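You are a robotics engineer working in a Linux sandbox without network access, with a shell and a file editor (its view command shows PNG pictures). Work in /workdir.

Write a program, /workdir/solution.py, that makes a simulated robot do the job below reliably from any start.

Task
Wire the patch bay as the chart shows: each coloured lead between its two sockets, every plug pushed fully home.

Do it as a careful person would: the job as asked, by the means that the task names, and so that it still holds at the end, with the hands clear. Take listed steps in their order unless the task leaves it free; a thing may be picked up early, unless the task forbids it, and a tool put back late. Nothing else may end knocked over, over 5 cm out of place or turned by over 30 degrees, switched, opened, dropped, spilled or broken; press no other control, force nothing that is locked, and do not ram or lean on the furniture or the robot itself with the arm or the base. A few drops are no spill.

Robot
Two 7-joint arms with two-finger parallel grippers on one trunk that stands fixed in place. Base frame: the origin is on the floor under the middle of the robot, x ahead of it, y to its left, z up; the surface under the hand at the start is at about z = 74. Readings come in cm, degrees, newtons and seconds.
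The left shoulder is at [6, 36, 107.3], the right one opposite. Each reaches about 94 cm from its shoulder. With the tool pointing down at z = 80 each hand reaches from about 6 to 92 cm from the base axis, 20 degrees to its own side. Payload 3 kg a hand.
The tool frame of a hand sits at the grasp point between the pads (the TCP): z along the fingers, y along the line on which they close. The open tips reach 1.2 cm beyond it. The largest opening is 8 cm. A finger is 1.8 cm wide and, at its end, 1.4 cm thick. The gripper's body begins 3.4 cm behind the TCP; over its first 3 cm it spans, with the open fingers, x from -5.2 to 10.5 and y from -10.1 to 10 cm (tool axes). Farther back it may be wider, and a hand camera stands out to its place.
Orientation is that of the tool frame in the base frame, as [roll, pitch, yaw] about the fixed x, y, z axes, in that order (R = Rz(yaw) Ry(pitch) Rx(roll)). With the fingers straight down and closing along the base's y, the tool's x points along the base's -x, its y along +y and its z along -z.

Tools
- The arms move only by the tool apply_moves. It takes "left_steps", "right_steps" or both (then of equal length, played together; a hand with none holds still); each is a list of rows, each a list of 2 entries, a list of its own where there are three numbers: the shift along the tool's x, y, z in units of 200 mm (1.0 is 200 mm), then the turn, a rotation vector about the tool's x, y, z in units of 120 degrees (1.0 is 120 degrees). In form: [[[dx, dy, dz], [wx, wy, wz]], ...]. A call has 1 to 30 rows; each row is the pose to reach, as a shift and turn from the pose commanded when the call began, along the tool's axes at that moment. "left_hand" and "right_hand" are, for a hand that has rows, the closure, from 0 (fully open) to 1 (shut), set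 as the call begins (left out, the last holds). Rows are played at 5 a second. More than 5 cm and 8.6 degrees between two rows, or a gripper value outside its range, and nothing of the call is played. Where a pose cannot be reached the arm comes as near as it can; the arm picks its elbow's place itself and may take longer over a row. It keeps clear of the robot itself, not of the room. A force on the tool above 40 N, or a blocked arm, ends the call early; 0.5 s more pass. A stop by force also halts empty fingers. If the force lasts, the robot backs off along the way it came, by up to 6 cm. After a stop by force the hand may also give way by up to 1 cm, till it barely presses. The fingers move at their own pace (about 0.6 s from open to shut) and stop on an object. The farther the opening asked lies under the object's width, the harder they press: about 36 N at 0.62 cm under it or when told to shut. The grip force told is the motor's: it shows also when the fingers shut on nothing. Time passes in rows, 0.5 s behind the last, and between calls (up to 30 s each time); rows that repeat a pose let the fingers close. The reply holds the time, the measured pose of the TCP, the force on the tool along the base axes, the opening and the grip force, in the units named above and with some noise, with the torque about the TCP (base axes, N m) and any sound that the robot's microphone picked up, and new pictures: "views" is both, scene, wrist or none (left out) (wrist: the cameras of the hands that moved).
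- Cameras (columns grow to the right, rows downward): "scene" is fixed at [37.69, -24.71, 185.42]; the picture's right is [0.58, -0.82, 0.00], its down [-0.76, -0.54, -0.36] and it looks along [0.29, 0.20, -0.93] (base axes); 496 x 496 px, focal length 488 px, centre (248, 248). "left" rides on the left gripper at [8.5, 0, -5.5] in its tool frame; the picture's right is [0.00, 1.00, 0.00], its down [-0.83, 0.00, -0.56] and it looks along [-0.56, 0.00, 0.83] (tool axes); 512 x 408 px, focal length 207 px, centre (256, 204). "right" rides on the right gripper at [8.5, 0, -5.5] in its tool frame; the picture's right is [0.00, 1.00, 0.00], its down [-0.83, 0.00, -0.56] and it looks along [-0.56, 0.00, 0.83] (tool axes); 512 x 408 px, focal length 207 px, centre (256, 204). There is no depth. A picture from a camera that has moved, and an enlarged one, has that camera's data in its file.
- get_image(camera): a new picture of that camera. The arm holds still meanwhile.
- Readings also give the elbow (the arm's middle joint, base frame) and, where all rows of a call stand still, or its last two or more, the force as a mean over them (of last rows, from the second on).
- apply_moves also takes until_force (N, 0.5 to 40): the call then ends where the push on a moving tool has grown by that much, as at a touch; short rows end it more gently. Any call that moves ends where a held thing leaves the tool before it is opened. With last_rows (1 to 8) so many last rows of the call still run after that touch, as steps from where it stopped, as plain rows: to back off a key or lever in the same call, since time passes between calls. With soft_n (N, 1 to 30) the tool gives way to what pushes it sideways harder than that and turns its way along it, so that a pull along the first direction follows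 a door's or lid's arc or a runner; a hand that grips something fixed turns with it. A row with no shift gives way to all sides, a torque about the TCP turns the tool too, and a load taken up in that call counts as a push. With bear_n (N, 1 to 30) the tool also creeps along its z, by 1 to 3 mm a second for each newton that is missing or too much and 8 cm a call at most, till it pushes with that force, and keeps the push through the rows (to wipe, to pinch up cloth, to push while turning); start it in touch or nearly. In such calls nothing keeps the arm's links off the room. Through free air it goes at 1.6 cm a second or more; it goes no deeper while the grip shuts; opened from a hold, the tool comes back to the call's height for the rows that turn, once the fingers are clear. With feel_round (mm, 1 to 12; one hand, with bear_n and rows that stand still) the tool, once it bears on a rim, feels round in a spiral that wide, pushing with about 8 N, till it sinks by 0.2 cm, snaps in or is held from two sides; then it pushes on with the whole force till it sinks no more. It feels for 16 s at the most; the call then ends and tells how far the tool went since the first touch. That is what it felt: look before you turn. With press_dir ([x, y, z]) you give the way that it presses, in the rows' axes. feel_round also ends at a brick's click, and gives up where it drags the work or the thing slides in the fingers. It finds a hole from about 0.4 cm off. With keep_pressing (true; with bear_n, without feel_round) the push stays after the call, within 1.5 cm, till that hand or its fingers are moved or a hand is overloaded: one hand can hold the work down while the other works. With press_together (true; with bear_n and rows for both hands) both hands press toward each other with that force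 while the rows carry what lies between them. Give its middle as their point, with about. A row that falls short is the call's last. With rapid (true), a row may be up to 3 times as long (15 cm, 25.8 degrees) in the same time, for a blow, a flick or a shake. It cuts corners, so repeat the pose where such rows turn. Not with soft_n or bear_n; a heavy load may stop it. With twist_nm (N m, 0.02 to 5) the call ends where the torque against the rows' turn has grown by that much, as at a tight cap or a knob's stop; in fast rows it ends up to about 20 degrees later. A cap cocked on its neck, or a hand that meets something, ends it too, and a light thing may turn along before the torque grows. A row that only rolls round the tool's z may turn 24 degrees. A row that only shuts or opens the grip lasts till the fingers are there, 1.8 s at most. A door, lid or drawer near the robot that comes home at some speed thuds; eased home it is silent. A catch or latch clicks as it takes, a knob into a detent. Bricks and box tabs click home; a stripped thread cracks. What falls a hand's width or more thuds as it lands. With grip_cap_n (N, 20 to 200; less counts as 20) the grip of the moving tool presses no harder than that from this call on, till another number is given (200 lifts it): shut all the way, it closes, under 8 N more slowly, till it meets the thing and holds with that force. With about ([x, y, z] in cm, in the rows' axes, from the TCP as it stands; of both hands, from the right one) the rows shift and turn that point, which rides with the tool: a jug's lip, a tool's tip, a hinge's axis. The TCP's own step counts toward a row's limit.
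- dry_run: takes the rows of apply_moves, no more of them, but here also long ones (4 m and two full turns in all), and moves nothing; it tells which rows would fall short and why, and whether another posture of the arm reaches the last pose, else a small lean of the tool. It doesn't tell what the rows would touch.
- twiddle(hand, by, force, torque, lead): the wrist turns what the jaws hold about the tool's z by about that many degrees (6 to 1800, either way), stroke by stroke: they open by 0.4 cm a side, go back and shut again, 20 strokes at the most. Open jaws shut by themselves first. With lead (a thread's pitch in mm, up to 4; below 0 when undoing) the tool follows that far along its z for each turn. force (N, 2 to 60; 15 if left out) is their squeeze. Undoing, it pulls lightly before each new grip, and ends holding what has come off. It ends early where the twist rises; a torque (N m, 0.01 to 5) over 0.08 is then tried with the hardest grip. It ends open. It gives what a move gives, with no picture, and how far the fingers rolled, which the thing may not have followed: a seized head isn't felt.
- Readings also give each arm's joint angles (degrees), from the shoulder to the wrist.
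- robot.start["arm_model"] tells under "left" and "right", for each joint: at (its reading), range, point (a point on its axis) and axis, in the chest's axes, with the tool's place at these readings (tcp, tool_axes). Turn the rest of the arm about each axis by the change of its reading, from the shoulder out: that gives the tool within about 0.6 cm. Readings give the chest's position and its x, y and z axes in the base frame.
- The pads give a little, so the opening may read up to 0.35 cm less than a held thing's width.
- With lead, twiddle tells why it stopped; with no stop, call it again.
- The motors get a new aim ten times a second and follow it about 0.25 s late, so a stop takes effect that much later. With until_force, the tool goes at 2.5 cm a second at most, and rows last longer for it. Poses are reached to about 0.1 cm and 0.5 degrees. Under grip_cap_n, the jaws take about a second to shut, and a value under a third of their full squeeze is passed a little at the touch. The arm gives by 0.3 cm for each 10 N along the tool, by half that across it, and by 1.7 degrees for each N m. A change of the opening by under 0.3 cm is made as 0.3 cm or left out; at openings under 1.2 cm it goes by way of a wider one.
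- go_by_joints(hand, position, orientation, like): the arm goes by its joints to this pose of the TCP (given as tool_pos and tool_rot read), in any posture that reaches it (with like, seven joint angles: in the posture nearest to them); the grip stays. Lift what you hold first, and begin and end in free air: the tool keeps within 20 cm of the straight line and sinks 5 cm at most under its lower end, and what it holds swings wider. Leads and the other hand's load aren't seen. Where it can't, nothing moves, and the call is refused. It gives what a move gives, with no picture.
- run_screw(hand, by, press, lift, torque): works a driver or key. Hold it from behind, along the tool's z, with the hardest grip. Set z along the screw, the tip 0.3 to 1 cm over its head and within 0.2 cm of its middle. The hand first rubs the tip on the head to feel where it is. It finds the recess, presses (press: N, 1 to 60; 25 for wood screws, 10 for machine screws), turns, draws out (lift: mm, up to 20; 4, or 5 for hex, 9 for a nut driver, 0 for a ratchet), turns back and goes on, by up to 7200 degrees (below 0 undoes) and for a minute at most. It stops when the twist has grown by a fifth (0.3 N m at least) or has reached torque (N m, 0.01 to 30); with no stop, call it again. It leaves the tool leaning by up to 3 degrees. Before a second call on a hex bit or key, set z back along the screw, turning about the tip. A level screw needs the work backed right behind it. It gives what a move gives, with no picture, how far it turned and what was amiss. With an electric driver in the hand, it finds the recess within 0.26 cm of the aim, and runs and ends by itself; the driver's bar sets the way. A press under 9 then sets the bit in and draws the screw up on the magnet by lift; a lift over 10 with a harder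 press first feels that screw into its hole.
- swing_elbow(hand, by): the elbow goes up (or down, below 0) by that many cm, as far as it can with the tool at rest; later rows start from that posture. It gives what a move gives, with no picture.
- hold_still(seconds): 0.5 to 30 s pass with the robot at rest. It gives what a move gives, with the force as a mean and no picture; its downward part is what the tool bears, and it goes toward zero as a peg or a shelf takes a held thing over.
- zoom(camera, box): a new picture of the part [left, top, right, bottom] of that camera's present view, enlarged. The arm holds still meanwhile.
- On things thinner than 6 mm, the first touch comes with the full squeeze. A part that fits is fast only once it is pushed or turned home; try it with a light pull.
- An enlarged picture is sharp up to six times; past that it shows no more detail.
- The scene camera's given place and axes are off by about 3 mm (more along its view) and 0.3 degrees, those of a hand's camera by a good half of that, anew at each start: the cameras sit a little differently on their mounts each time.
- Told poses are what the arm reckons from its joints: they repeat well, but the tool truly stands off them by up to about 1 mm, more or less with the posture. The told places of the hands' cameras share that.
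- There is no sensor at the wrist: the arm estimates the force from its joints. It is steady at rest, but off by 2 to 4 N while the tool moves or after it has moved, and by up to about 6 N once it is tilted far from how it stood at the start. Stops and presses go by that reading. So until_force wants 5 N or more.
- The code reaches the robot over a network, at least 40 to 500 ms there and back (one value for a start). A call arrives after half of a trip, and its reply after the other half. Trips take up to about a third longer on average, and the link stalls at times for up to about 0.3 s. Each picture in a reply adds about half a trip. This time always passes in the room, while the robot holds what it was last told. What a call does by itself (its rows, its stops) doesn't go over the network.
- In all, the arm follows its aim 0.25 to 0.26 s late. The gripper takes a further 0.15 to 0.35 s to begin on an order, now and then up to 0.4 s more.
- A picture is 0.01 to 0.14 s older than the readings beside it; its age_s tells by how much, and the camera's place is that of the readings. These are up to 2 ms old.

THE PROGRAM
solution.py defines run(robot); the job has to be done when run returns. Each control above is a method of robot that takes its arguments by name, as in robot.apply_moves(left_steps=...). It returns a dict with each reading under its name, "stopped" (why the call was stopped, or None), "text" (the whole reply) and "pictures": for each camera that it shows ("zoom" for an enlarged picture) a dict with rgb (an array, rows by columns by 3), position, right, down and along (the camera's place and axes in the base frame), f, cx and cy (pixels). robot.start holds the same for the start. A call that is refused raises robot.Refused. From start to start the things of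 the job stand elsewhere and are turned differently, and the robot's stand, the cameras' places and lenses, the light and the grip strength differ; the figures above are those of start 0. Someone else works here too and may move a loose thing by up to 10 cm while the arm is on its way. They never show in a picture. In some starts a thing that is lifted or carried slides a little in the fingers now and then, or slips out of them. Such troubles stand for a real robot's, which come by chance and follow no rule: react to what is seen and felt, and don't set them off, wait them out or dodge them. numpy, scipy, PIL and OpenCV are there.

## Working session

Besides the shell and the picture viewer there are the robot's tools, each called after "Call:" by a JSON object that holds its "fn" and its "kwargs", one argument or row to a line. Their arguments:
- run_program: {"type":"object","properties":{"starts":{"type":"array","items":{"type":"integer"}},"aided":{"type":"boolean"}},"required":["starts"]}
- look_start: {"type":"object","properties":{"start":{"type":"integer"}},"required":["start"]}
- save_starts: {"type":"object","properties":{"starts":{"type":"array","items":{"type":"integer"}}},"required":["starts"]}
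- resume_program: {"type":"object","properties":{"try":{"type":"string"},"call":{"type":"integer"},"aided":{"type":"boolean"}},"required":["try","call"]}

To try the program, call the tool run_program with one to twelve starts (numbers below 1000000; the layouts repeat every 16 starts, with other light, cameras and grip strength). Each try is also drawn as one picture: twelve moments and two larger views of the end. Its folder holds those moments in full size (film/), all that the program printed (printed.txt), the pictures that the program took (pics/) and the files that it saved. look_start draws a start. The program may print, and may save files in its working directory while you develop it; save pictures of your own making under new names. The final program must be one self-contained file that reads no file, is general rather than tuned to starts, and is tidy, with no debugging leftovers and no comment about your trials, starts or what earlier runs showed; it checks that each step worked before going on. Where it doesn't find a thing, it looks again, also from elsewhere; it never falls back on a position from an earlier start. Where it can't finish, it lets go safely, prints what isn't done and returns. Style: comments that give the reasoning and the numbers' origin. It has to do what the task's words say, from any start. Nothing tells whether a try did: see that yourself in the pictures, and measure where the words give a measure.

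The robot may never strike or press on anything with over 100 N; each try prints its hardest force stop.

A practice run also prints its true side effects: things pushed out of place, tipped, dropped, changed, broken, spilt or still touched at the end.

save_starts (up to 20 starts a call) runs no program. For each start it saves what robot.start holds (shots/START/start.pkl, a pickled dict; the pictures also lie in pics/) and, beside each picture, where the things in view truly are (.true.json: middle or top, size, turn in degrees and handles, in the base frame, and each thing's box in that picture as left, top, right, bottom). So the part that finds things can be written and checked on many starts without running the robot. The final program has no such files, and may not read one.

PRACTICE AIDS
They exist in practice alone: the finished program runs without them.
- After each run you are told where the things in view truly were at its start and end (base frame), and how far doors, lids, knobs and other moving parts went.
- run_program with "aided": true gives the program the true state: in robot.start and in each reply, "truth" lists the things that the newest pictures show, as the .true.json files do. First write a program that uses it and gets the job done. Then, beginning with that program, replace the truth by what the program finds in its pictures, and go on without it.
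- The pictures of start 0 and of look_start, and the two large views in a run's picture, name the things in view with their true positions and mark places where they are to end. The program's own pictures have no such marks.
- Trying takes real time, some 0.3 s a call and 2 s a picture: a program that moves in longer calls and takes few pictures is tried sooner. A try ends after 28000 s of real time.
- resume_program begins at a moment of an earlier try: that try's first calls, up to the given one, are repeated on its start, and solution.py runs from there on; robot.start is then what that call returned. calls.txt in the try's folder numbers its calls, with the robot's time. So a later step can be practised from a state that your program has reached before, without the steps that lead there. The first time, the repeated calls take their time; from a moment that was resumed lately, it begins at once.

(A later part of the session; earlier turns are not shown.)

View /workdir/v/b.png

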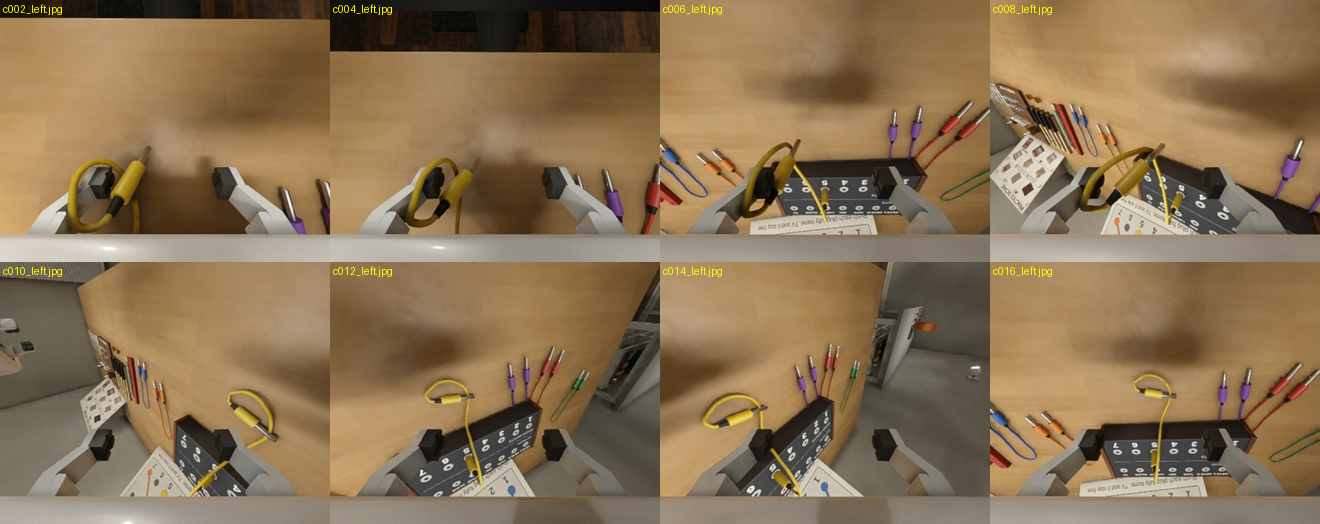

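```bash
cd /workdir && ls && wc -l src/*.py && cat src/70_job.py
```

```text
__pycache__
base.py
c1.py
c2.py
dbg.py
e1.py
e10.py
e11.py
e2.py
e20.py
e21.py
e22.py
e23.py
e24.py
e25.py
e26.py
e27.py
e3.py
e30.py
e31.py
e32.py
e33.py
e4.py
e5.py
e6.py
e7.py
e8.py
e9.py
ed.py
h1.py
lg.sh
lg2.sh
m1.py
m2.py
mk.sh
mont.py
pics
res.py
runs
shots
solution.py
src
src_v1
src_v2
src_v3
src_v4
src_v5
start0
summ.py
t1.py
t10.py
t11.py
t12.py
t13.py
t14.py
t15.py
t16.py
t17.py
t18.py
t19.py
t2.py
t3.py
t4.py
t5.py
t6.py
t7.py
t8.py
t9.py
tr.sh
v
x.py
   76 src/10_geom.py
   65 src/20_view.py
  168 src/30_bay.py
   63 src/40_chart.py
  272 src/50_plug.py
  153 src/60_arms.py
  898 src/70_job.py
 1695 total

# ------------------------------------------------------------------ the job

CRUISE = 98.0       # TCP height at which the fingers clear the cords that stand on the bay
ARCH = 94.0         # TCP height at which the camera's top is above the highest arch a cord can make
HANG = 120.0        # TCP height at which a lead (33 cm of cord and a plug) hangs free
REACH = 77.0        # from the shoulder with the tool down; 80 is the very limit
NEAR_X = 38.0       # leads are put down no nearer than this: the table ends at about 30
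TETHER = 24.0       # how far from its seated plug a lead's other end may be laid: 33 cm less the sag
PALM = -3.6         # tool z of the hand's underside, found by touch
PUSH = 27.0         # a socket's spring gives at 16 to 20 N
CLEAR = 0.45        # rating of a plug in plain view; clutter stays under it
PROUD = 0.07        # a plug seen to stand out by more is pressed again: 2.5 times the measuring scatter

PICK_OPENING = 2.1  # leaves 0.4 cm each side of a barrel, and the fingers fit between two plugs
PASS_OPENING = 5.0  # wide enough to look between the fingers
PARKED = [-12, -22, 12, 150, 6, 51, -49]    # joint angles from which a whole cycle stays off their ends

# Costs by which picks are compared; an easy one costs about 7.
TIGHT = 4.0         # a hold that intrudes by 0.5 cm, which uses up the margin
DETOUR = 20.0       # the lead can only be laid somewhere better, to be picked again
HOPELESS = 100.0

# Ways to hold a plug: the place along it, and what the jaws then read.
Hold = collections.namedtuple("Hold", "name along width")
BY_PIN = Hold("pin", 3.0, 0.55)         # the 1.8 cm finger is 0.55 cm clear of the barrel
BY_BARREL = Hold("barrel", 0.0, 1.3)    # bears a pull; the smooth pin slips at 10 N
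BY_CORD = Hold("cord", -3.9, 0.35)      # just behind the boot, where it still runs straight
END_ON = Hold("barrel", -1.1, 1.3)      # for plugging in; leaves the cord room under the palm


def hand_points(opening):
    """Points (tool axes) on the parts of the hand that come lowest, and in the gap that the pads sweep."""
    profile = [(out, 1.2) for out in (-opening / 2, -opening / 4, 0, 0.35, 0.7, 1.05, 1.4)]
    profile += [(1.5, 0.0), (2.6, -1.5), (2.6, PALM)]
    fingers = [[x, sign * (opening / 2 + out), z]
               for x in (-0.9, -0.3, 0.3, 0.9) for sign in (-1, 1) for out, z in profile]
    body = grid([-3.2, -1.6, 0, 1.6, 3.2], np.linspace(-10, 10, 17), [PALM])
    middle = grid([-5.2, 6.5, 8.5, 10.5], [-2, 0, 2], [PALM])       # the rear box and the camera
    return np.vstack([fingers, body, middle])


class Blocked(Trouble):
    """No plug of the lead can be picked where it lies."""


class Job:
    def __init__(self, robot):
        self.arms = Arms(robot)
        self.scene = View(robot.start["pictures"]["scene"])
        self.bay = None
        self.marks = ring_marks()
        self.chart = None
        self.loose = {}         # colour: its plugs, as last seen lying about
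        self.expected = {}      # colour: where to look for it first
        self.caught = set()     # colours whose cords run under the bay
        self.lifted = set()     # colours whose leads have hung free
        self.shunned = []       # places of picks that failed
        self.holds = {}         # hand: how it last took a plug
        self.seated = {}        # socket: colour
        self.proud = {}         # socket: how far its plug was last seen to stand out

    # ---- getting about

    def parking(self, hand):
        return hand_pose([46, 36 * SIDE[hand], CRUISE + 3], -45 * SIDE[hand])

    def way(self, hand, pose):
        """Up to cruising height, over, and down to the pose."""
        start = self.arms.pose(hand)
        if np.linalg.norm((pose - start)[:2]) < 1.0:
            return [pose]
        return [at_height(end, max(end[2], CRUISE - 2)) for end in (start, pose)] + [pose]

    def travel(self, hand, pose, opening=None):
        """Send a hand to a pose; the other makes room if it is within one and a half hands' widths."""
        paths = {hand: self.way(hand, pose)}
        other = OTHER[hand]
        if SIDE[other] * (self.arms.pose(other)[1] - pose[1]) < 28:
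            away = self.parking(other)
            away[1] = SIDE[other] * max(36, SIDE[other] * pose[1] + 30)
            paths[other] = self.way(other, away)[:2]
        self.arms.move(paths, openings=None if opening is None else {hand: opening})

    def park(self):
        """Both arms go to their own side, into a known posture: the elbows drift with every cycle."""
        arms = self.arms
        for hand in sorted(HANDS, key=lambda hand: SIDE[hand] * arms.pose(hand)[1]):
            if np.abs(arms.joints(hand) - PARKED).max() > 10:
                try:
                    arms.go_by_joints(hand, self.parking(hand), PARKED)
                except Trouble:
                    arms.move({hand: self.way(hand, self.parking(hand))})
                    arms.go_by_joints(hand, self.parking(hand), PARKED)

    def rise(self, hand):
        """Bring a hand up from among the cords on the bay.

        The camera may be under an arch of cord, and would lift the bay by it.  So the hand
        draws back, camera last, and feels its way up; if it is held, it tries other ways out.
        7 N is above the noise of the force and below the 9 N that begin to pull a plug.
        """
        arms = self.arms
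        start = arms.pose(hand)
        start = hand_pose([*start[:2], max(start[2], self.bay.origin[2] + 6.1)], start[3])
        # After a push the arm's aim lies below the hand, so the first lift can fall short.
        for _ in range(2):
            if arms.pose(hand)[2] > start[2] - 0.5 or arms.move({hand: [start]}, 0.8, until_force=7):
                break
        for draw, swing in ((5, 0), (5, 35), (0, 45), (5, -35), (0, -45), (8, 0), (-4, 0), (0, 0)):
            low = start + np.r_[draw * heading(start[3]), swing, 0, 0]
            if arms.move({hand: [low]}, 0.8, until_force=6):
                # A cord round a finger would drag the bay, but slides off upward.
                say('HOOKED level', draw, swing, arms.pose(hand), arms.force(hand))  #DBG
                low = (start + arms.pose(hand)) / 2
                arms.move({hand: [low]}, 2.0)
            if not arms.move({hand: [at_height(low, ARCH)]}, 0.8, until_force=7):
                arms.move({hand: [at_height(low, CRUISE + 3)]})
                self.track_bay(arms.look(hand, self.bay.origin, 15))
                return
            say('HOOKED', draw, swing, arms.pose(hand), arms.force(hand))  #DBG
            SNAP2(self, hand)  #DBG
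            arms.move({hand: [low]}, 2.0)
        raise Trouble(f"the {hand} hand is caught in a cord")

    # ---- the first look round

    def spot_bay(self):
        """Find the bay afresh, first in the pictures at hand, then from other places."""
        middle = Bay([66, 0, TABLE + BAY_HEIGHT, 0, 0, 0])      # where both arms can work
        if self.bay is None:
            fits = [search_bay(view, middle, self.marks) for view in self.arms.first_view.values()]
            bay, count = max(fits, key=lambda fit: fit[1])
            if count >= 13:
                self.bay = bay
                return
        for hand, x, y in (("left", 56, 4), ("right", 62, -10), ("left", 62, 14), ("right", 50, -4)):
            self.travel(hand, hand_pose([x, y, CRUISE + 3]), 8)
            bay, count = search_bay(self.arms.look(hand), Bay([x + 8, y, *middle.pose[2:]]), self.marks)
            if count >= 13:
                self.bay = bay
                return
        raise Trouble("the bay was not found")

    def track_bay(self, view):
        """Bring the bay's pose up to date: it is loose, and tugged cords shift it."""
        bay, count = refine_bay(view, self.bay, self.marks)
        if count < 10:
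            found, more = search_bay(view, self.bay, self.marks)
            if more > count + 1:
                bay, count = found, more
        say('bay', bay.pose, count)  #DBG
        if count >= 6:
            self.bay = bay
        return count >= 6

    def calibrate_cameras(self):
        """Both hands look at the rings, turned left, turned right and tipped toward the chart."""
        self.spot_bay()
        self.arms.camera_error = {hand: np.zeros(6) for hand in HANDS}
        views = []
        for back, yaw, pitch in ((4, -45, 0), (4, 45, 0), (17, 0, -35)):
            self.arms.move({hand: [hand_pose(self.bay.origin + [-back, 13.5 * SIDE[hand], 18], yaw, pitch)]
                            for hand in HANDS}, openings=dict.fromkeys(HANDS, 8))
            views += [(hand, self.arms.look(hand)) for hand in HANDS]
        errors, self.bay, misfit = calibrate(views, self.bay)
        say('calib', errors, self.bay.pose, misfit)  #DBG
        if misfit > 0.2:
            raise Trouble("the cameras don't agree on the bay's place")
        self.arms.camera_error = errors

    def find_chart(self):
        chart = read_chart(self.scene, self.bay)
        for hand, back, aside, height in (("left", 17, 13, 18), ("right", 17, 13, 18),
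                                          ("left", 20, 0, 24), ("right", 12, 3, 26)):
            if not chart:
                self.travel(hand, hand_pose(self.bay.origin + [-back, aside * SIDE[hand], height], 0, -40), 8)
                chart = read_chart(self.arms.look(hand, chart_place(self.bay), 20), self.bay)
        if not chart:
            raise Trouble("the chart could not be read")
        return chart

    def survey(self):
        """Find the bay, the chart and the leads."""
        self.calibrate_cameras()
        chart = self.find_chart()
        side_view = {hand: hand_pose([53, 30 * SIDE[hand] - 2, CRUISE + 2]) for hand in HANDS}
        # From here the whole panel shows in front of the fingers.
        self.arms.move({"left": [hand_pose(self.bay.origin + [-2, 0, 15], self.bay.yaw)],
                        "right": [shifted(side_view["right"], [0, min(self.bay.origin[1], 0), 0])]})
        view = self.arms.look("left", self.bay.origin, 13)
        if not self.track_bay(view):
            raise Trouble("the bay was lost")
        self.marks = ring_marks() + print_marks(view, self.bay)
        self.arms.move({hand: [side_view[hand]] for hand in HANDS})
        self.chart, self.loose = chart, {colour: [] for colour in chart}
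        for hand in HANDS:
            middle = np.array([58, side_view[hand][1], TABLE])
            self.note_plugs(self.arms.look(hand, middle, 24), middle)
        for colour, plugs in self.loose.items():
            if plugs:
                self.expected[colour] = max(plugs, key=lambda plug: plug.rating).centre
        say('chart', self.chart, len(self.marks))  #DBG
        for colour, plugs in self.loose.items(): say(colour, [(p.pose[[0, 1, 3]].round(1).tolist(), round(float(p.rating), 2)) for p in plugs])  #DBG

    def order(self):
        """The leads in the order in which they are least in each other's way."""
        def cost(plug, sockets, others):
            return self.best_grip("left", plug, BY_PIN, sockets, others)[0]

        def harm(first, second):
            firsts, seconds = self.loose[first], self.loose[second]
            if not firsts or not seconds:
                return 0.0
            # The first's seated plugs may keep the hand from the second's; the second's from the first's.
            seated = min(cost(plug, self.chart[first], []) - cost(plug, [], []) for plug in seconds)
            crowded = min(cost(plug, [], seconds) for plug in firsts)
            # The second's cord may lie across the first's plugs.
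            cords = np.vstack([plug.cord() for plug in seconds])
            across = np.mean([distance(plug.points(), cords) < 2.0 for plug in firsts])
            # If it runs under the bay, the hand has to rise at that edge, best before cords stand there.
            edge = cords[np.abs(self.bay.gap(cords) - 0.5) < 1.5]
            sockets = np.array([self.bay.socket(socket) for socket in self.chart[first]])
            rising = 0.5 + 3.0 * (1 - ramp(distance(edge, sockets), 7, 15)) if len(edge) else 0.0
            # Otherwise clear the table from the bay outward.
            farther = self.bay.gap(self.expected[first]) > self.bay.gap(self.expected[second])
            return 3.0 * (seated > 1) + 3.0 * (crowded > TIGHT) + 2.0 * across + rising + 0.1 * farther

        table = {pair: harm(*pair) for pair in itertools.permutations(self.chart, 2)}
        return list(min(itertools.permutations(self.chart),
                        key=lambda order: sum(table[pair] for pair in itertools.combinations(order, 2))))

    # ---- finding a plug and choosing how to take it

    def note_plugs(self, view, middle, wanted=None):
        """Bring the list of loose plugs up to date in the part of the table that a view shows."""
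        for colour, known in self.loose.items():
            found = []
            if self.open_sockets(colour):
                # A dropped plug may also lie on a cord, lean on something or lie on the panel.
                for height in (BARREL_R, 2.5, BAY_HEIGHT + BARREL_R):
                    found += [plug for plug in find_plugs(view, colour, middle, TABLE + height)
                              if plug.rating > CLEAR and self.could_lie_there(plug, view)]
                    if found or colour != wanted:
                        break
            self.loose[colour] = found + [plug for plug in known if not view.shows(plug.points()).all()
                                          and all(plug.apart(other) > 2 for other in found)]

    def could_lie_there(self, plug, view):
        """A plug found at a guessed height must have something under it, and not be a seated one."""
        barrels = [self.bay.socket(socket) + (SEATED_TOP - BARREL_HALF) * UP for socket in self.seated]
        if any(np.linalg.norm(view.at_height(view.pixel(barrel), plug.centre[2]) - plug.centre) < 1.5
               for barrel in barrels):
            return False
        return (self.bay.gap(plug.centre) < -0.3) == (plug.centre[2] > self.bay.origin[2])

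    def look_for(self, hand, colour, point):
        """Look at the table round a point, from the side away from the bay; gives the view."""
        aside = np.sign(point[1] - self.bay.origin[1]) if self.bay.gap(point) < 12 else SIDE[hand]
        if self.arms.stretch(hand, point + [0, 10 * aside, 0]) > REACH:
< truncated lines 341-676 >
...t and let go; gives whether it found the socket."""
        arms = self.arms
        centre, axis = self.measure_hold(hand, colour)
        pitch = np.degrees(np.arctan2(axis[2], axis[0])) - 90
        if not -17 < pitch < 15 or centre[2] < 0.3:
            raise Trouble(f"the {colour} plug has shifted in the fingers")
        tip = centre + PIN_TIP * axis

        def aim(height):
            pose = hand_pose(self.bay.socket(socket) + height * UP, self.bay.yaw, pitch)
            return shifted(pose, -tool_axes(pose) @ tip)

        def depth():
            pose = arms.pose(hand)
            return self.bay.socket(socket)[2] - (pose[:3] + tool_axes(pose) @ tip)[2]

        self.travel(hand, aim(7.0))
        if not self.track_bay(arms.look(hand)):
            arms.move({hand: [aim(13.0)]})
            if not self.track_bay(arms.look(hand)):
                raise Trouble("the bay can't be made out")
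        arms.move({hand: [aim(max(-depth(), 5.0)), aim(0.7)]}, 1.6)
        arms.arrive(hand, aim(0.7))
        self.check_hold(hand, colour)
        before = arms.pose(hand)  #DBG
        reply = arms.play({hand: [arms.pose(hand)] * 3}, bear_n=PUSH, feel_round=spiral, press_dir=axis.tolist())
        snapped = "snap" in reply["text"]
        say('feel', (arms.pose(hand) - before), 'depth', round(depth(), 2), snapped, str(reply['stopped'])[:60], arms.width(hand))  #DBG
        self.check_hold(hand, colour)
        if not snapped and depth() > 0.5:
            snapped = self.push(hand)
            say('soft', (arms.pose(hand) - before), 'depth', round(depth(), 2), snapped, arms.width(hand))  #DBG
            self.check_hold(hand, colour)
        # The pin is 3 cm long.  Half of that in is in, and the inspection sees to the rest.
        if not snapped and depth() < 1.8:
            arms.move({hand: [shifted(arms.pose(hand), 3 * UP)]}, 2.0)
            self.rise(hand)
            return False
        self.seated[socket] = colour
        self.let_go(hand)
        if not snapped:
            self.press_home(hand, socket)
        return True

    def push(self, hand):
        """Push on a plug that binds; gives whether it snapped home.

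        The hand yields sideways, so that the socket steers it.  It also twists to and fro, which
        works out a cord that lies across the socket's ring and is pinched under the barrel.
        """
        pose = self.arms.pose(hand)
        twists = [0] * 4 + [7, 14, 7, 0, -7, -14, -7, 0] * 2 + [0]
        reply = self.arms.play({hand: [pose + [0, 0, 0, twist, 0, 0] for twist in twists]},
                               bear_n=30, soft_n=2, press_dir=(-UP @ tool_axes(pose)).tolist())
        return "snap" in reply["text"]

    def let_go(self, hand):
        # 2.5 cm frees the barrel and keeps the fingers off the plugs next to it.
        self.arms.grip(hand, 2.5)
        self.rise(hand)

    def take_seated(self, hand, socket):
        """Close the fingers on the barrel of a plug that stands in its socket; gives whether it is there."""
        arms = self.arms
        slant = self.slant(hand, socket)
        self.travel(hand, hand_pose(self.bay.socket(socket) + 15 * UP, self.bay.yaw, slant), 2.5)
        self.track_bay(arms.look(hand))
        height = SEATED_TOP - BARREL_HALF - END_ON.along + self.proud.get(socket, 0.0)
        pose = hand_pose(self.bay.socket(socket) + height * UP, self.bay.yaw, slant)
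        arms.move({hand: [shifted(pose, 10 * UP), shifted(pose, 4 * UP)]}, 1.6)
        arms.move({hand: [pose]}, 0.5, until_force=15)
        self.take(hand, END_ON)
        say('RECOVER seated grip', socket, arms.pose(hand) - pose, arms.width(hand))  #DBG
        if arms.width(hand) < END_ON.width - 0.25:
            del self.seated[socket]
        return socket in self.seated

    def press_home(self, hand, socket):
        """Take a plug that stands in its socket afresh, now in line with it, and push."""
        if self.take_seated(hand, socket):
            before = self.arms.pose(hand)  #DBG
            self.push(hand)
            say('RECOVER pressed', 'snap' in self.arms.now['text'], self.arms.pose(hand) - before)  #DBG
        self.proud.pop(socket, None)
        self.let_go(hand)

    def seat(self, hand, colour, socket, upright):
        """Plug in what the hand shows to the other one from the upright pose."""
        if self.insert(hand, colour, socket, 5):
            return
        # It may have turned in the fingers on the way, so it is measured once more.
        self.show(hand, upright)
        if not self.insert(hand, colour, socket, 9):
            raise Trouble(f"the {colour} plug didn't find its socket")

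    def show(self, hand, upright):
        other = OTHER[hand]
        watch = self.watch_pose(other, upright[:3] - 3.2 * UP)
        self.arms.move({hand: [upright], other: [shifted(watch, [0, 8 * SIDE[other], 3]), watch]},
                       3.5, openings={other: PASS_OPENING})

    # ---- one plug from the table to its socket

    def open_sockets(self, colour):
        """The front socket comes first: from there the cord hangs clear of the back row."""
        return [socket for socket in sorted(self.chart[colour]) if socket not in self.seated]

    def wire(self, colour):
        """Bring one plug of the lead to its socket, or else to a place from where that can be done."""
        arms, socket = self.arms, self.open_sockets(colour)[0]
        giver, plug, hold, view = self.choose_pick(colour)
        plug = self.pick(giver, colour, plug, hold, view)
        taker, anchor, mouth = OTHER[giver], self.anchor(colour), self.bay.socket(socket)
        direct = hold is BY_PIN and colour not in self.caught and self.can_plug(taker, socket)
        if anchor is None:
            if colour in self.caught:
                self.draw_out(giver, colour, plug, view)
            else:
                self.hang(giver, colour, plug)
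            self.lifted.add(colour)
        self.loose[colour] = []
        if not direct:
            self.put_down(giver, colour)
            return
        if anchor is None:
            spot = self.free_spot(colour, mouth[:2] - [23, 0])
            stage = hand_pose([spot[0] + 3, (spot[1] + mouth[1]) / 2, CRUISE - 1])
        else:
            # The cord ties this plug to the seated one, so the hands meet close to that.
            stage = hand_pose([min(anchor[0], mouth[0]) - 11, (anchor[1] + mouth[1]) / 2, CRUISE - 1])
        watch = self.watch_pose(taker, stage[:3] + [2.2, 0, -1.6])
        if anchor is None:
            say('spot', spot)  #DBG
            self.bring(giver, spot, stage, [shifted(watch, [0, 14 * SIDE[taker], 0]), watch])
            self.expected[colour] = spot + [4, 0, 0]
        else:
            arms.move({giver: [shifted(arms.pose(giver), 8 * UP), stage], taker: [arms.pose(taker), watch]},
                      openings={taker: PASS_OPENING})
        self.seat(taker, colour, socket, self.hand_over(giver, colour, self.slant(taker, socket)))

    def replug(self, colour):
        """A lead's loose end can't be got at: pull its seated plug, which drags that end out,
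        and lay it in front of the bay on the way back to the socket."""
        arms = self.arms
        socket = next(socket for socket in self.chart[colour] if socket in self.seated)
        hand = self.nearer_hand(socket)
        if not self.take_seated(hand, socket):
            self.let_go(hand)
            return
        del self.seated[socket]
        arms.move({hand: [shifted(arms.pose(hand), 4.5 * UP)]}, 0.5)
        self.rise(hand)
        arms.move({hand: [at_height(arms.pose(hand), HANG)]}, 2.5)
        spot = self.free_spot(colour, self.bay.socket(socket)[:2] - [22, 0])
        # The cord leaves this hold on the camera's side, and hangs some 4 cm out.
        upright = hand_pose([spot[0] + 4, spot[1], CRUISE + 2])
        arms.move({hand: [at_height(upright, HANG)]}, 3.5)
        self.show(hand, upright)
        self.loose[colour], self.expected[colour] = [], spot
        self.seat(hand, colour, socket, upright)

    def make_safe(self, colour=None):
        """After a failed step: bring both hands up and apart, and lay down what is held."""
        arms = self.arms
        holding = [hand for hand in HANDS if arms.now[hand + "_grasp_force"] > 5 and arms.width(hand) > 0.15]
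        keeper = holding[0] if holding and colour else None
        for hand in sorted(HANDS, key=lambda hand: hand == keeper):
            try:
                if hand in holding and hand != keeper:
                    arms.grip(hand, arms.width(hand) + 1.2)
                pose = arms.pose(hand)
                if pose[4] < -25:
                    # Leaning toward the other hand: the empty one backs out the way it came.
                    back = pose if hand == keeper else shifted(pose, -5 * tool_axes(pose)[:, 2])
                    aside = 0 if hand == keeper else 16 * SIDE[hand]
                    arms.move({hand: [back, hand_pose(back[:3] + [0, aside, 0])]})
                elif pose[2] < ARCH and self.seated and self.bay.gap(pose[:3]) < 0:
                    self.rise(hand)
                elif pose[2] < CRUISE:
                    arms.move({hand: [at_height(pose, CRUISE)]}, 2.5)
                if hand == keeper:
                    self.put_down(hand, colour)
            except Trouble as trouble:  #DBG
                say('UNSAFE', trouble)  #DBG
                arms.grip(hand, PASS_OPENING)  #DBG
            except Trouble:
                arms.grip(hand, PASS_OPENING)

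    # ---- the whole job

    def attempt(self, step, colour=None):
        """Do a step from the parked posture; gives the trouble, if any, with the hands made safe."""
        try:
            self.park()
            step()
        except Trouble as trouble:
            say('TROUBLE', trouble)  #DBG
            self.make_safe(colour)
            return trouble
        return None

    def wire_all(self, queue):
        """Work through the leads.  Each has twelve turns: an easy one needs two, a vain search costs four."""
        self.shunned = []
        turns, fruitless = collections.Counter(), 0
        while queue := [colour for colour in queue if self.open_sockets(colour) and turns[colour] < 12]:
            colour = queue[0]
            say('=====', colour, self.open_sockets(colour)[0])  #DBG
            socket = self.open_sockets(colour)[0]
            trouble = self.attempt(lambda: self.wire(colour), colour)
            turns[colour] += 4 if isinstance(trouble, Blocked) else 1
            fruitless = 0 if socket in self.seated else fruitless + 1
            if isinstance(trouble, Blocked) or fruitless >= 4:
                fruitless = 0
                if self.anchor(colour) is None:
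                    queue = queue[1:] + [colour]        # it waits until the others are out of its way
                else:
                    self.attempt(lambda: self.replug(colour), colour)

    def inspect(self):
        """Look along the panel from several places, and note how far each plug stands out."""
        def settled(found):
            # A cord across the barrel's edge makes it seem higher, so a high figure needs a second view.
            return len(found) > 1 or min(found, default=np.inf) < SEATED_TOP + PROUD

        tops = {socket: [] for socket in self.seated}
        for count, places in enumerate(((24, 8), (8, 24), (16, 16), (30, 0), (0, 30))):
            if count >= 2 and all(map(settled, tops.values())):
                break
            eyes = {hand: self.bay.world([-23 + 0.2 * aside, aside * SIDE[hand]]) + 16 * UP
                    for hand, aside in zip(HANDS, places)}
            self.arms.move({hand: [hand_pose(eye, bearing(self.bay.origin - eye), -35)]
                            for hand, eye in eyes.items()}, openings=dict.fromkeys(HANDS, 8))
            for hand in HANDS:
                view = self.arms.look(hand, self.bay.origin + 2 * UP, 13)
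                if self.track_bay(view):
                    for socket, found in tops.items():
                        top = barrel_top(view, self.bay, self.seated[socket], socket)
                        found += [] if top is None else [top]
        say('CHECK', {s: np.round(np.array(t) - SEATED_TOP, 2).tolist() for s, t in tops.items()})  #DBG
        tops = {socket: statistics.median_low(found) for socket, found in tops.items() if settled(found)}
        # The plugs are each other's gauge, which takes out what error the pictures share.
        level = np.clip(np.median([SEATED_TOP, *tops.values()]), SEATED_TOP - PROUD, SEATED_TOP + PROUD)
        self.proud = {socket: top - level for socket, top in tops.items()}

    def finish(self, queue):
        """Wire all leads, then press on every plug that stands out or can't be seen, and look again."""
        presses = collections.Counter()
        for _ in range(4):
            self.wire_all(queue)
            if self.attempt(self.inspect):
                continue
            doubtful = [socket for socket in self.seated
                        if (self.proud[socket] > PROUD and presses[socket] < 2 if socket in self.proud
                            else not presses[socket])]
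            if not doubtful and not any(map(self.open_sockets, queue)):
                return
            for socket in doubtful:
                presses[socket] += 1
                self.attempt(lambda: self.press_home(self.nearer_hand(socket), socket))

    def undone(self):
        if self.chart is None:
            return ["the bay or the chart could not be made out, so nothing is wired"]
        faults = []
        for colour, sockets in self.chart.items():
            for socket in sockets:
                name = f"{'front' if socket[0] == FRONT else 'back'} socket {socket[1]}"
                if socket not in self.seated:
                    faults.append(f"the {colour} lead is not plugged into {name}")
                elif self.proud.get(socket, 0.0) > 1.5 * PROUD:
                    faults.append(f"the {colour} plug in {name} seems not to be fully home")
        return faults

    def run(self):
        for _ in range(4):
            try:
                self.survey()
                break
            except Trouble as trouble:
                say('TROUBLE', trouble)  #DBG
                print(f"Looking again: {trouble}.")
        else:
            return
        queue = self.order()
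        say('order', queue)  #DBG
        self.finish(queue)
        HOOK(self, None)  #DBG


def run(robot):
    job = Job(robot)
    try:
        job.run()
    except Exception as error:      # whatever it was, the hands must end empty and clear
        print(f"Stopped early: {error!r}")
        import traceback; say('TROUBLE', traceback.format_exc())  #DBG
        with contextlib.suppress(Trouble):
            job.make_safe()
    with contextlib.suppress(Trouble):
        job.park()
    for fault in job.undone():
        print(f"Not done: {fault}.")
```

```bash
cd /workdir && sed -n 236,580p src/70_job.py
```

```text
        """Bring the list of loose plugs up to date in the part of the table that a view shows."""
        for colour, known in self.loose.items():
            found = []
            if self.open_sockets(colour):
                # A dropped plug may also lie on a cord, lean on something or lie on the panel.
                for height in (BARREL_R, 2.5, BAY_HEIGHT + BARREL_R):
                    found += [plug for plug in find_plugs(view, colour, middle, TABLE + height)
                              if plug.rating > CLEAR and self.could_lie_there(plug, view)]
                    if found or colour != wanted:
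                        break
            self.loose[colour] = found + [plug for plug in known if not view.shows(plug.points()).all()
                                          and all(plug.apart(other) > 2 for other in found)]

    def could_lie_there(self, plug, view):
        """A plug found at a guessed height must have something under it, and not be a seated one."""
        barrels = [self.bay.socket(socket) + (SEATED_TOP - BARREL_HALF) * UP for socket in self.seated]
        if any(np.linalg.norm(view.at_height(view.pixel(barrel), plug.centre[2]) - plug.centre) < 1.5
               for barrel in barrels):
            return False
        return (self.bay.gap(plug.centre) < -0.3) == (plug.centre[2] > self.bay.origin[2])

    def look_for(self, hand, colour, point):
        """Look at the table round a point, from the side away from the bay; gives the view."""
        aside = np.sign(point[1] - self.bay.origin[1]) if self.bay.gap(point) < 12 else SIDE[hand]
        if self.arms.stretch(hand, point + [0, 10 * aside, 0]) > REACH:
            aside = SIDE[hand]
        self.travel(hand, hand_pose([point[0] - 1, point[1] + 10 * aside, CRUISE - 2]), PICK_OPENING)
        view = self.arms.look(hand, point + [2, 0, 0], 16)
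        bay, count = refine_bay(view, self.bay, self.marks)
        if count >= 10:
            self.bay = bay
        self.note_plugs(view, point, colour)
        say('found', hand, [(p.pose.round(1).tolist(), round(float(p.rating), 2)) for p in self.loose[colour]])  #DBG
        return view

    def grip_pose(self, hand, plug, hold, depth, pitch=0, roll=0):
        """The pose that has the plug's axis depth cm beyond the TCP, and the camera on the pin's side."""
        point = plug.centre + hold.along * plug.axis
        # The hand follows a slanting plug only as far as it must to keep the barrel out of the pads.
        pitch += np.clip(plug.pose[4] - np.clip(plug.pose[4], -15, 8), -20, 20)
        pose = hand_pose(point, self.arms.yaw_for(hand, point, plug.axis)[0], pitch, roll)
        return shifted(pose, -depth * tool_axes(pose)[:, 2])

    def intrusion(self, points, sockets, plugs):
        """How deep points are in the table, the bay, plugs in these sockets or these loose ones."""
        over_panel = self.bay.local(points)[:, 2]
        depths = [TABLE - points[:, 2], np.minimum(CHEEK + 0.1 - over_panel, 0.2 - self.bay.gap(points))]
        for socket in sockets:
            apart = np.linalg.norm((points - self.bay.socket(socket))[:, :2], axis=1)
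            depths.append(np.minimum(BARREL_HALF - BOOT_END + 0.4 - over_panel, 1.4 - apart))
        depths += [0.4 - plug.clearance(points) for plug in plugs]
        return max(np.max(depths), 0.0)

    def best_grip(self, hand, plug, hold, sockets, others):
        """Cost, pose and opening of the best grip: a higher, leaning or narrower one may clear what is near."""
        others = [other for other in others if 1.0 < plug.apart(other) < 14]
        options = []
        for pitch, roll, play in itertools.product((0, -8), (0, -4, 4, -8, 8, -13, 13), (1.55, 0.75)):
            opening = hold.width + play
            points = hand_points(opening) @ tool_axes(self.grip_pose(hand, plug, hold, 0, pitch, roll)).T
            # The pads' ends are 1.2 cm beyond the TCP, so 0.95 is the last depth that holds.
            for depth in (0.62, 0.73, 0.84, 0.95):
                pose = self.grip_pose(hand, plug, hold, depth, pitch, roll)
                awkward = 2 * (depth - 0.62) + 0.04 * (abs(roll) - pitch) + 0.5 * (play < 1)
                options.append((8 * self.intrusion(pose[:3] + points, sockets, others) + awkward, pose, opening))
            if options[0][0] == 0:
                break
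        return min(options, key=lambda option: option[0])

    def plan_grip(self, hand, plug, hold):
        return self.best_grip(hand, plug, hold, self.seated, sum(self.loose.values(), []))

    def giver_cost(self, hand, point, colour):
        """What speaks against this hand picking at that point and the other one plugging in."""
        socket = self.open_sockets(colour)[0]
        picking = self.arms.stretch(hand, point)
        plugging = self.arms.stretch(OTHER[hand], self.bay.socket(socket))
        return (HOPELESS * (picking > REACH) + DETOUR * (not self.can_plug(OTHER[hand], socket))
                + 0.1 * max(picking, plugging))

    def pick_cost(self, hand, colour, plug, hold, view):
        point = plug.centre + hold.along * plug.axis
        # Any lead's colour where the fingers come down means a cord in their way.
        sweep = grid(np.linspace(-0.9, 0.9, 5), np.linspace(-2.4, 2.4, 17))
        sweep = point + sweep[np.abs(sweep[:, 1]) > hold.width / 2 + 0.3] @ [plug.axis, np.cross(UP, plug.axis)]
        cords = max((view.sample(view.paint(c), sweep[None]) > 0.8).mean() for c in HUES)
        failed = sum(np.linalg.norm(place - point) < 1.2 for place in self.shunned)
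        grip = self.plan_grip(hand, plug, hold)[0]
        hopeless = grip > TIGHT or failed >= 2 or self.arms.yaw_for(hand, point, plug.axis)[1] < 5
        cost = grip + min(40 * cords, 3) + 10 * failed + 100 * max(0.55 - plug.rating, 0) + HOPELESS * hopeless
        if hold is BY_PIN and colour not in self.caught:
            return cost + self.giver_cost(hand, point, colour)
        stretch = self.arms.stretch(hand, point)
        return cost + DETOUR + {BY_BARREL: 1, BY_CORD: 3, BY_PIN: 9}[hold] + HOPELESS * (stretch > REACH) + 0.1 * stretch

    def choose_pick(self, colour):
        """Look for the lead where it is expected, then all over; gives hand, plug, hold and a view."""
        x, y, _ = self.bay.origin
        places = [np.array([px, y + dy, TABLE]) for px, dy in
                  ((45, 0), (62, 28), (62, -30), (43, 24), (43, -24), (x, 4), (x, -4), (72, 38), (72, -42))]
        anchor = self.anchor(colour)
        if anchor is not None:
            places = [place for place in places if np.linalg.norm(place - anchor) < 42]
        if colour in self.expected:
            places.sort(key=lambda place: np.linalg.norm(place - self.expected[colour]))
            places.insert(0, self.expected[colour])
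        best = HOPELESS, None
        for place in places:
            looker = min(HANDS, key=lambda hand: self.giver_cost(hand, place, colour))
            view = self.look_for(looker, colour, place)
            plugs = [plug for plug in self.loose[colour] if view.shows(plug.points()).all()]
            entries = [cord_entry(view, colour, plug, self.bay) for plug in plugs]
            if colour not in self.lifted and any(entry is not None for entry in entries):
                self.caught.add(colour)
            for hand, plug, hold in itertools.product(HANDS, plugs, (BY_PIN, BY_BARREL, BY_CORD)):
                cost = self.pick_cost(hand, colour, plug, hold, view) + (hand != looker)
                if cost < 60: say('cost', round(cost, 1), hand, hold.name, plug.centre)  #DBG
                if cost < best[0]:
                    best = cost, (hand, plug, hold, view)
            ends = sum(plug.rating > 0.55 for plug in self.loose[colour]) + (anchor is not None)
            if ends >= 2 or best[0] < (HOPELESS if colour in self.caught else DETOUR):
                break
        if best[1] is None:
            raise Blocked(f"no {colour} plug was found that the fingers can get at")
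        return best[1]

    def pick(self, hand, colour, plug, hold, wide):
        """Close the fingers on the plug; gives its pose as found from close by."""
        arms = self.arms
        self.expected[colour] = plug.centre
        self.shunned.append(plug.centre + hold.along * plug.axis)
        self.loose[colour] = [other for other in self.loose[colour] if plug.apart(other) > 1.0]
        above = self.grip_pose(hand, plug, BY_PIN, 11.0)
        self.travel(hand, shifted(above, -1.2 * plug.axis), PICK_OPENING)
        plug = fix_plug(wide, arms.look(hand, plug.centre + 0.9 * plug.axis, 5.5), colour, plug)
        say('fixed', plug.pose, plug.rating)  #DBG
        if plug.rating < CLEAR - 0.1:
            raise Trouble(f"the {colour} plug is not where it was")
        # Within the measuring error of lying flat, the table's height is the better figure.
        if (plug.centre + BY_PIN.along * plug.axis)[2] < TABLE + BARREL_R + 0.2 and plug.pose[4] > -15:
            plug = Plug(np.r_[plug.pose[:2], TABLE + BARREL_R, plug.pose[3], 0], plug.rating)
        cost, pose, opening = self.plan_grip(hand, plug, hold)
        if cost > TIGHT + 2:
            raise Trouble(f"the fingers have no room at the {colour} plug")
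        pose[3] = above[3] + wrap(pose[3] - above[3])
        # Lower than 5 cm up the hand could meet the bay, had that been moved; so it feels its way.
        over = shifted(pose, 5.2 * UP)
        arms.move({hand: [shifted(pose, 7.0 * UP), over]}, 2.0, openings={hand: opening})
        arms.arrive(hand, over)
        descent = [shifted(pose, z * UP) for z in (1.2, 0.9, 0.6, 0.4, 0.2, 0.1, 0)]
        touched = arms.move({hand: descent}, 0.5, until_force=10)
        say('grip', hold.name, pose, round(cost, 2), round(opening, 1), 'touched', touched, arms.pose(hand)[2])  #DBG
        if touched and arms.pose(hand)[2] > pose[2] + 0.35:
            raise Trouble(f"something is in the way of the {colour} plug")
        self.take(hand, hold)
        say('width', arms.width(hand))  #DBG
        if not -0.15 < arms.width(hand) - hold.width < 0.25:
            arms.grip(hand, opening)
            raise Trouble(f"the fingers missed the {colour} plug's {hold.name}")
        self.shunned.pop()
        return plug

    def take(self, hand, hold):
        self.holds[hand] = hold
        self.arms.grip(hand, 0)

    def check_hold(self, hand, colour):
        if self.arms.width(hand) < self.holds[hand].width - 0.25:
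            raise Trouble(f"the {colour} plug has slipped out of the fingers")

    # ---- carrying and laying down

    def anchor(self, colour):
        """Where the lead is plugged in already, if it is."""
        return next((self.bay.socket(socket) for socket, c in self.seated.items() if c == colour), None)

    def free_spot(self, colour, wish):
        """A place near the wished one, in front of the bay, that is clear of other leads."""
        clutter = [part for c, plugs in self.loose.items() if c != colour
                   for plug in plugs for part in (plug.points(), plug.cord())]
        clutter = np.vstack([*clutter, self.bay.origin])
        anchor = self.anchor(colour)

        def cost(spot):
            lying = spot + np.arange(0, 9, 2)[:, None] * [1, 0, 0]
            taut = 0 if anchor is None else max(np.linalg.norm((spot - anchor)[:2]) - TETHER, 0)
            return (np.linalg.norm((spot[:2] - wish)) + 3 * max(8 - distance(lying, clutter), 0)
                    + 3 * max(13 - self.bay.gap(spot), 0) + 20 * taut)

        return min(grid(np.arange(NEAR_X, 60, 2), wish[1] + np.arange(-20, 21, 2), [TABLE]), key=cost)

    def hang(self, hand, colour, plug):
        """Lift the lead until it hangs free; near the bay with a feel for a cord that is caught."""
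        arms = self.arms
        start = arms.pose(hand)
        top = hand_pose([*start[:2], HANG], start[3])
        if self.bay.gap(plug.cord()).min() < 5:
            # A tug of about 8 N would drag the bay.
            if arms.move({hand: [shifted(start, 2 * UP), at_height(top, TABLE + 28)]}, 1.5, until_force=6):
                self.caught.add(colour)
                self.put_back(hand, start)
                raise Trouble(f"the {colour} cord is caught")
        arms.move({hand: [shifted(arms.pose(hand), 2.0 * UP), top]}, 3.5)
        self.check_hold(hand, colour)

    def draw_out(self, hand, colour, plug, view):
        """Lift a lead whose cord runs under the bay.

        A level pull would drag the bay along.  A pull straight up at its edge (up to 13 N) eases
        that edge and lets the cord slide out.  The edge hangs on the cord meanwhile and follows
        the hand, so the hand steers it back wherever it drifts.
        """
        arms, home = self.arms, self.bay
        entry = cord_entry(view, colour, plug, home)
        say('RECOVER entry', entry)  #DBG
        if entry is None:
            entry = min(plug.cord()[::-1], key=lambda point: max(home.gap(point), 0.5))
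        start = arms.pose(hand)
        slack = (entry - start[:3]) * [1, 1, 0]
        # The pull tips the plug, which leaves the cord about 1.5 cm behind the fingers.
        outside = entry + 1.5 * home.outward(entry)
        pose = hand_pose([*outside[:2], TABLE + max(0.8 * np.linalg.norm(slack), 8)], start[3])
        arms.move({hand: [shifted(start, 0.2 * slack + 4.5 * UP), pose]}, 2.0)
        edge = home.local(entry)[:2]
        while pose[2] < HANG:
            pose[2] = min(pose[2] + 3.5, HANG)
            arms.move({hand: [pose]}, 1.2)
            self.check_hold(hand, colour)
            pull = -arms.force(hand)[2]
            if pull > 4:
                self.track_bay(arms.look(hand))
                drift = self.bay.world(edge) - home.world(edge)
                say('RECOVER draw', pose, arms.force(hand), drift)  #DBG
                if drift[2] > 3.5 or pull > 25:
                    self.put_back(hand, start)
                    raise Trouble(f"the {colour} cord is stuck under the bay")
                pose[:2] -= np.clip(drift[:2], -3, 3)
        self.track_bay(arms.look(hand, self.bay.origin, 18))
        say('RECOVER drawn', self.bay.pose - home.pose, arms.force(hand))  #DBG
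        self.caught.discard(colour)

    def bring(self, hand, spot, stage, other_path):
        """Carry the hanging lead round the bay's corner and lower it, so that its far plug
        lands at spot and falls over pointing away from the bay."""
        start, other = self.arms.pose(hand), OTHER[hand]
        # The stiff cord comes down about 8 cm behind the fingers.
        over = hand_pose([spot[0] - 8, spot[1], HANG])
        corner = hand_pose([min(start[0], over[0] + 6), start[1], HANG])
        self.arms.move({hand: [corner, over, stage], other: [self.arms.pose(other), *other_path]},
                       3.5, openings={other: PASS_OPENING})

    def put_down(self, hand, colour):
        """Lay the held plug in front of the bay, pointing away from it, where either hand can take it."""
        anchor = self.anchor(colour)
        if anchor is None:
            # A slack cord curls and draws the far plug up to 15 cm aside.  So that one is set
            # down by the bay's corner, well away from the table's edge, and trails behind.
            side = 1 if self.bay.local(self.arms.pose(hand)[:3])[1] > 0 else -1
            corner = self.bay.world((BAY_HALF + [1, 9]) * [-1, side])
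            self.travel(hand, hand_pose([*corner[:2], HANG]))
            spot = self.free_spot(colour, self.bay.world([-22, -3 * side])[:2])
        else:
            spot = self.free_spot(colour, anchor[:2] - [TETHER, 0])
        if self.holds[hand] is END_ON:
            # It hangs pin down: slanted, it can only fall over one way.
            low = hand_pose(spot + [5.0, 0, 4.6], 0, 40)
        else:
            low = hand_pose(spot + 2.5 * UP)
        self.travel(hand, shifted(low, 6 * UP))
        self.release(hand, low)
        self.loose[colour], self.expected[colour] = [], spot

    def put_back(self, hand, pose):
        self.arms.move({hand: [shifted(pose, 8 * UP)]})
        self.release(hand, shifted(pose, 2 * UP))

    def release(self, hand, low):
        self.arms.move({hand: [low]}, 0.5, until_force=8)
        self.arms.grip(hand, PASS_OPENING)
        self.arms.move({hand: [shifted(low, 6 * UP), hand_pose([*low[:2], CRUISE + 3], low[3])]})

    # ---- the handover

    def watch_pose(self, hand, target):
        """From here the hand's camera looks level at a target in the other hand, clear of its body."""
        return hand_pose(target + [0, 14 * SIDE[hand], -1], -90 * SIDE[hand], -45)

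    def measure_hold(self, hand, colour):
        """Pose of the plug in this hand (tool axes), as the other hand's camera sees it."""
        self.check_hold(hand, colour)
        pose, by_pin = self.arms.pose(hand), self.holds[hand] is BY_PIN
        middle = pose[:3] + tool_axes(pose) @ ([-2.0, 0, 2.6] if by_pin else [0, 0, 3.2])
        centre, axis, rating = held_plug(self.arms.look(OTHER[hand], middle, 4.5), colour,
                                         pose[:3], tool_axes(pose), by_pin)
        if rating < 0.22:
            raise Trouble(f"the {colour} plug can't be seen in the {hand} hand")
        return centre, axis

    def hand_over(self, giver, colour, slant):
        """Pass the plug to the other hand, which stands watching; gives the pose in which that one shows it.

        The taker will have to be pitched by slant for the plug to hang upright.
        """
        arms, taker = self.arms, OTHER[giver]
        centre, axis = self.measure_hold(giver, colour)
        sag = np.degrees(np.arctan2(axis[2], axis[0]))
        if not (-70 < sag < 15 and -4.8 < centre @ axis < -2.2):
            raise Trouble(f"the {colour} plug has shifted in the fingers")
        # The hands lean toward each other by the same angle, with their cameras underneath.
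        stage, watch = arms.pose(giver), arms.pose(taker)
        lean = -45 + (sag + slant) / 2
        give = hand_pose(stage[:3] + [0, 2 * SIDE[giver], 0], -90 * SIDE[giver], lean)

        def reach(short, above):
            pose = hand_pose(give[:3] + tool_axes(give) @ (centre + (END_ON.along - short) * axis),
                             -90 * SIDE[taker], lean)
            return shifted(pose, -above * tool_axes(pose)[:, 0])

        # The taker comes from above, over the cord, once the giver's body has swung out of the way.
        arms.move({giver: [0.3 * stage + 0.7 * give, give],
                   taker: [at_height(watch, reach(8, 4)[2] + 1), reach(8, 4)]}, openings={taker: PICK_OPENING})
        arms.arrive(giver, give)
        give = arms.pose(giver)
        grasp = reach(0, -0.2)
        for opening in (PICK_OPENING, 1.8, 3.5):
            # The last stretch is sideways, so that the fingers' edges comb the cord off the barrel.
            arms.move({taker: [reach(3, 2.2), reach(0, 2.0), grasp]}, 1.4, openings={taker: opening})
            arms.arrive(taker, grasp)
            self.take(taker, END_ON)
            say('took', arms.width(taker), arms.now[taker + '_force'], arms.now[giver + '_force'])  #DBG
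            SNAP(self, taker)  #DBG
            # With the cord pinched beside it, the barrel would squirt out under the push.
            if abs(arms.width(taker) - END_ON.width) < 0.13:
                break
            arms.grip(taker, 3.5)
            arms.move({taker: [reach(0, 2.0), reach(3, 2.2)]}, 1.4)
        else:
            arms.move({taker: [reach(8, 4)]})
            raise Trouble(f"the {taker} hand missed the {colour} plug's barrel")
        arms.grip(giver, PASS_OPENING)
        upright = hand_pose(give[:3] + [0, 5 * SIDE[taker], 3])
        watch = self.watch_pose(giver, upright[:3] - 3.2 * UP)
        arms.move({giver: [shifted(give, -5 * tool_axes(give)[:, 2]), watch],
                   taker: [grasp, 0.7 * grasp + 0.3 * upright, upright]})
        return upright
```

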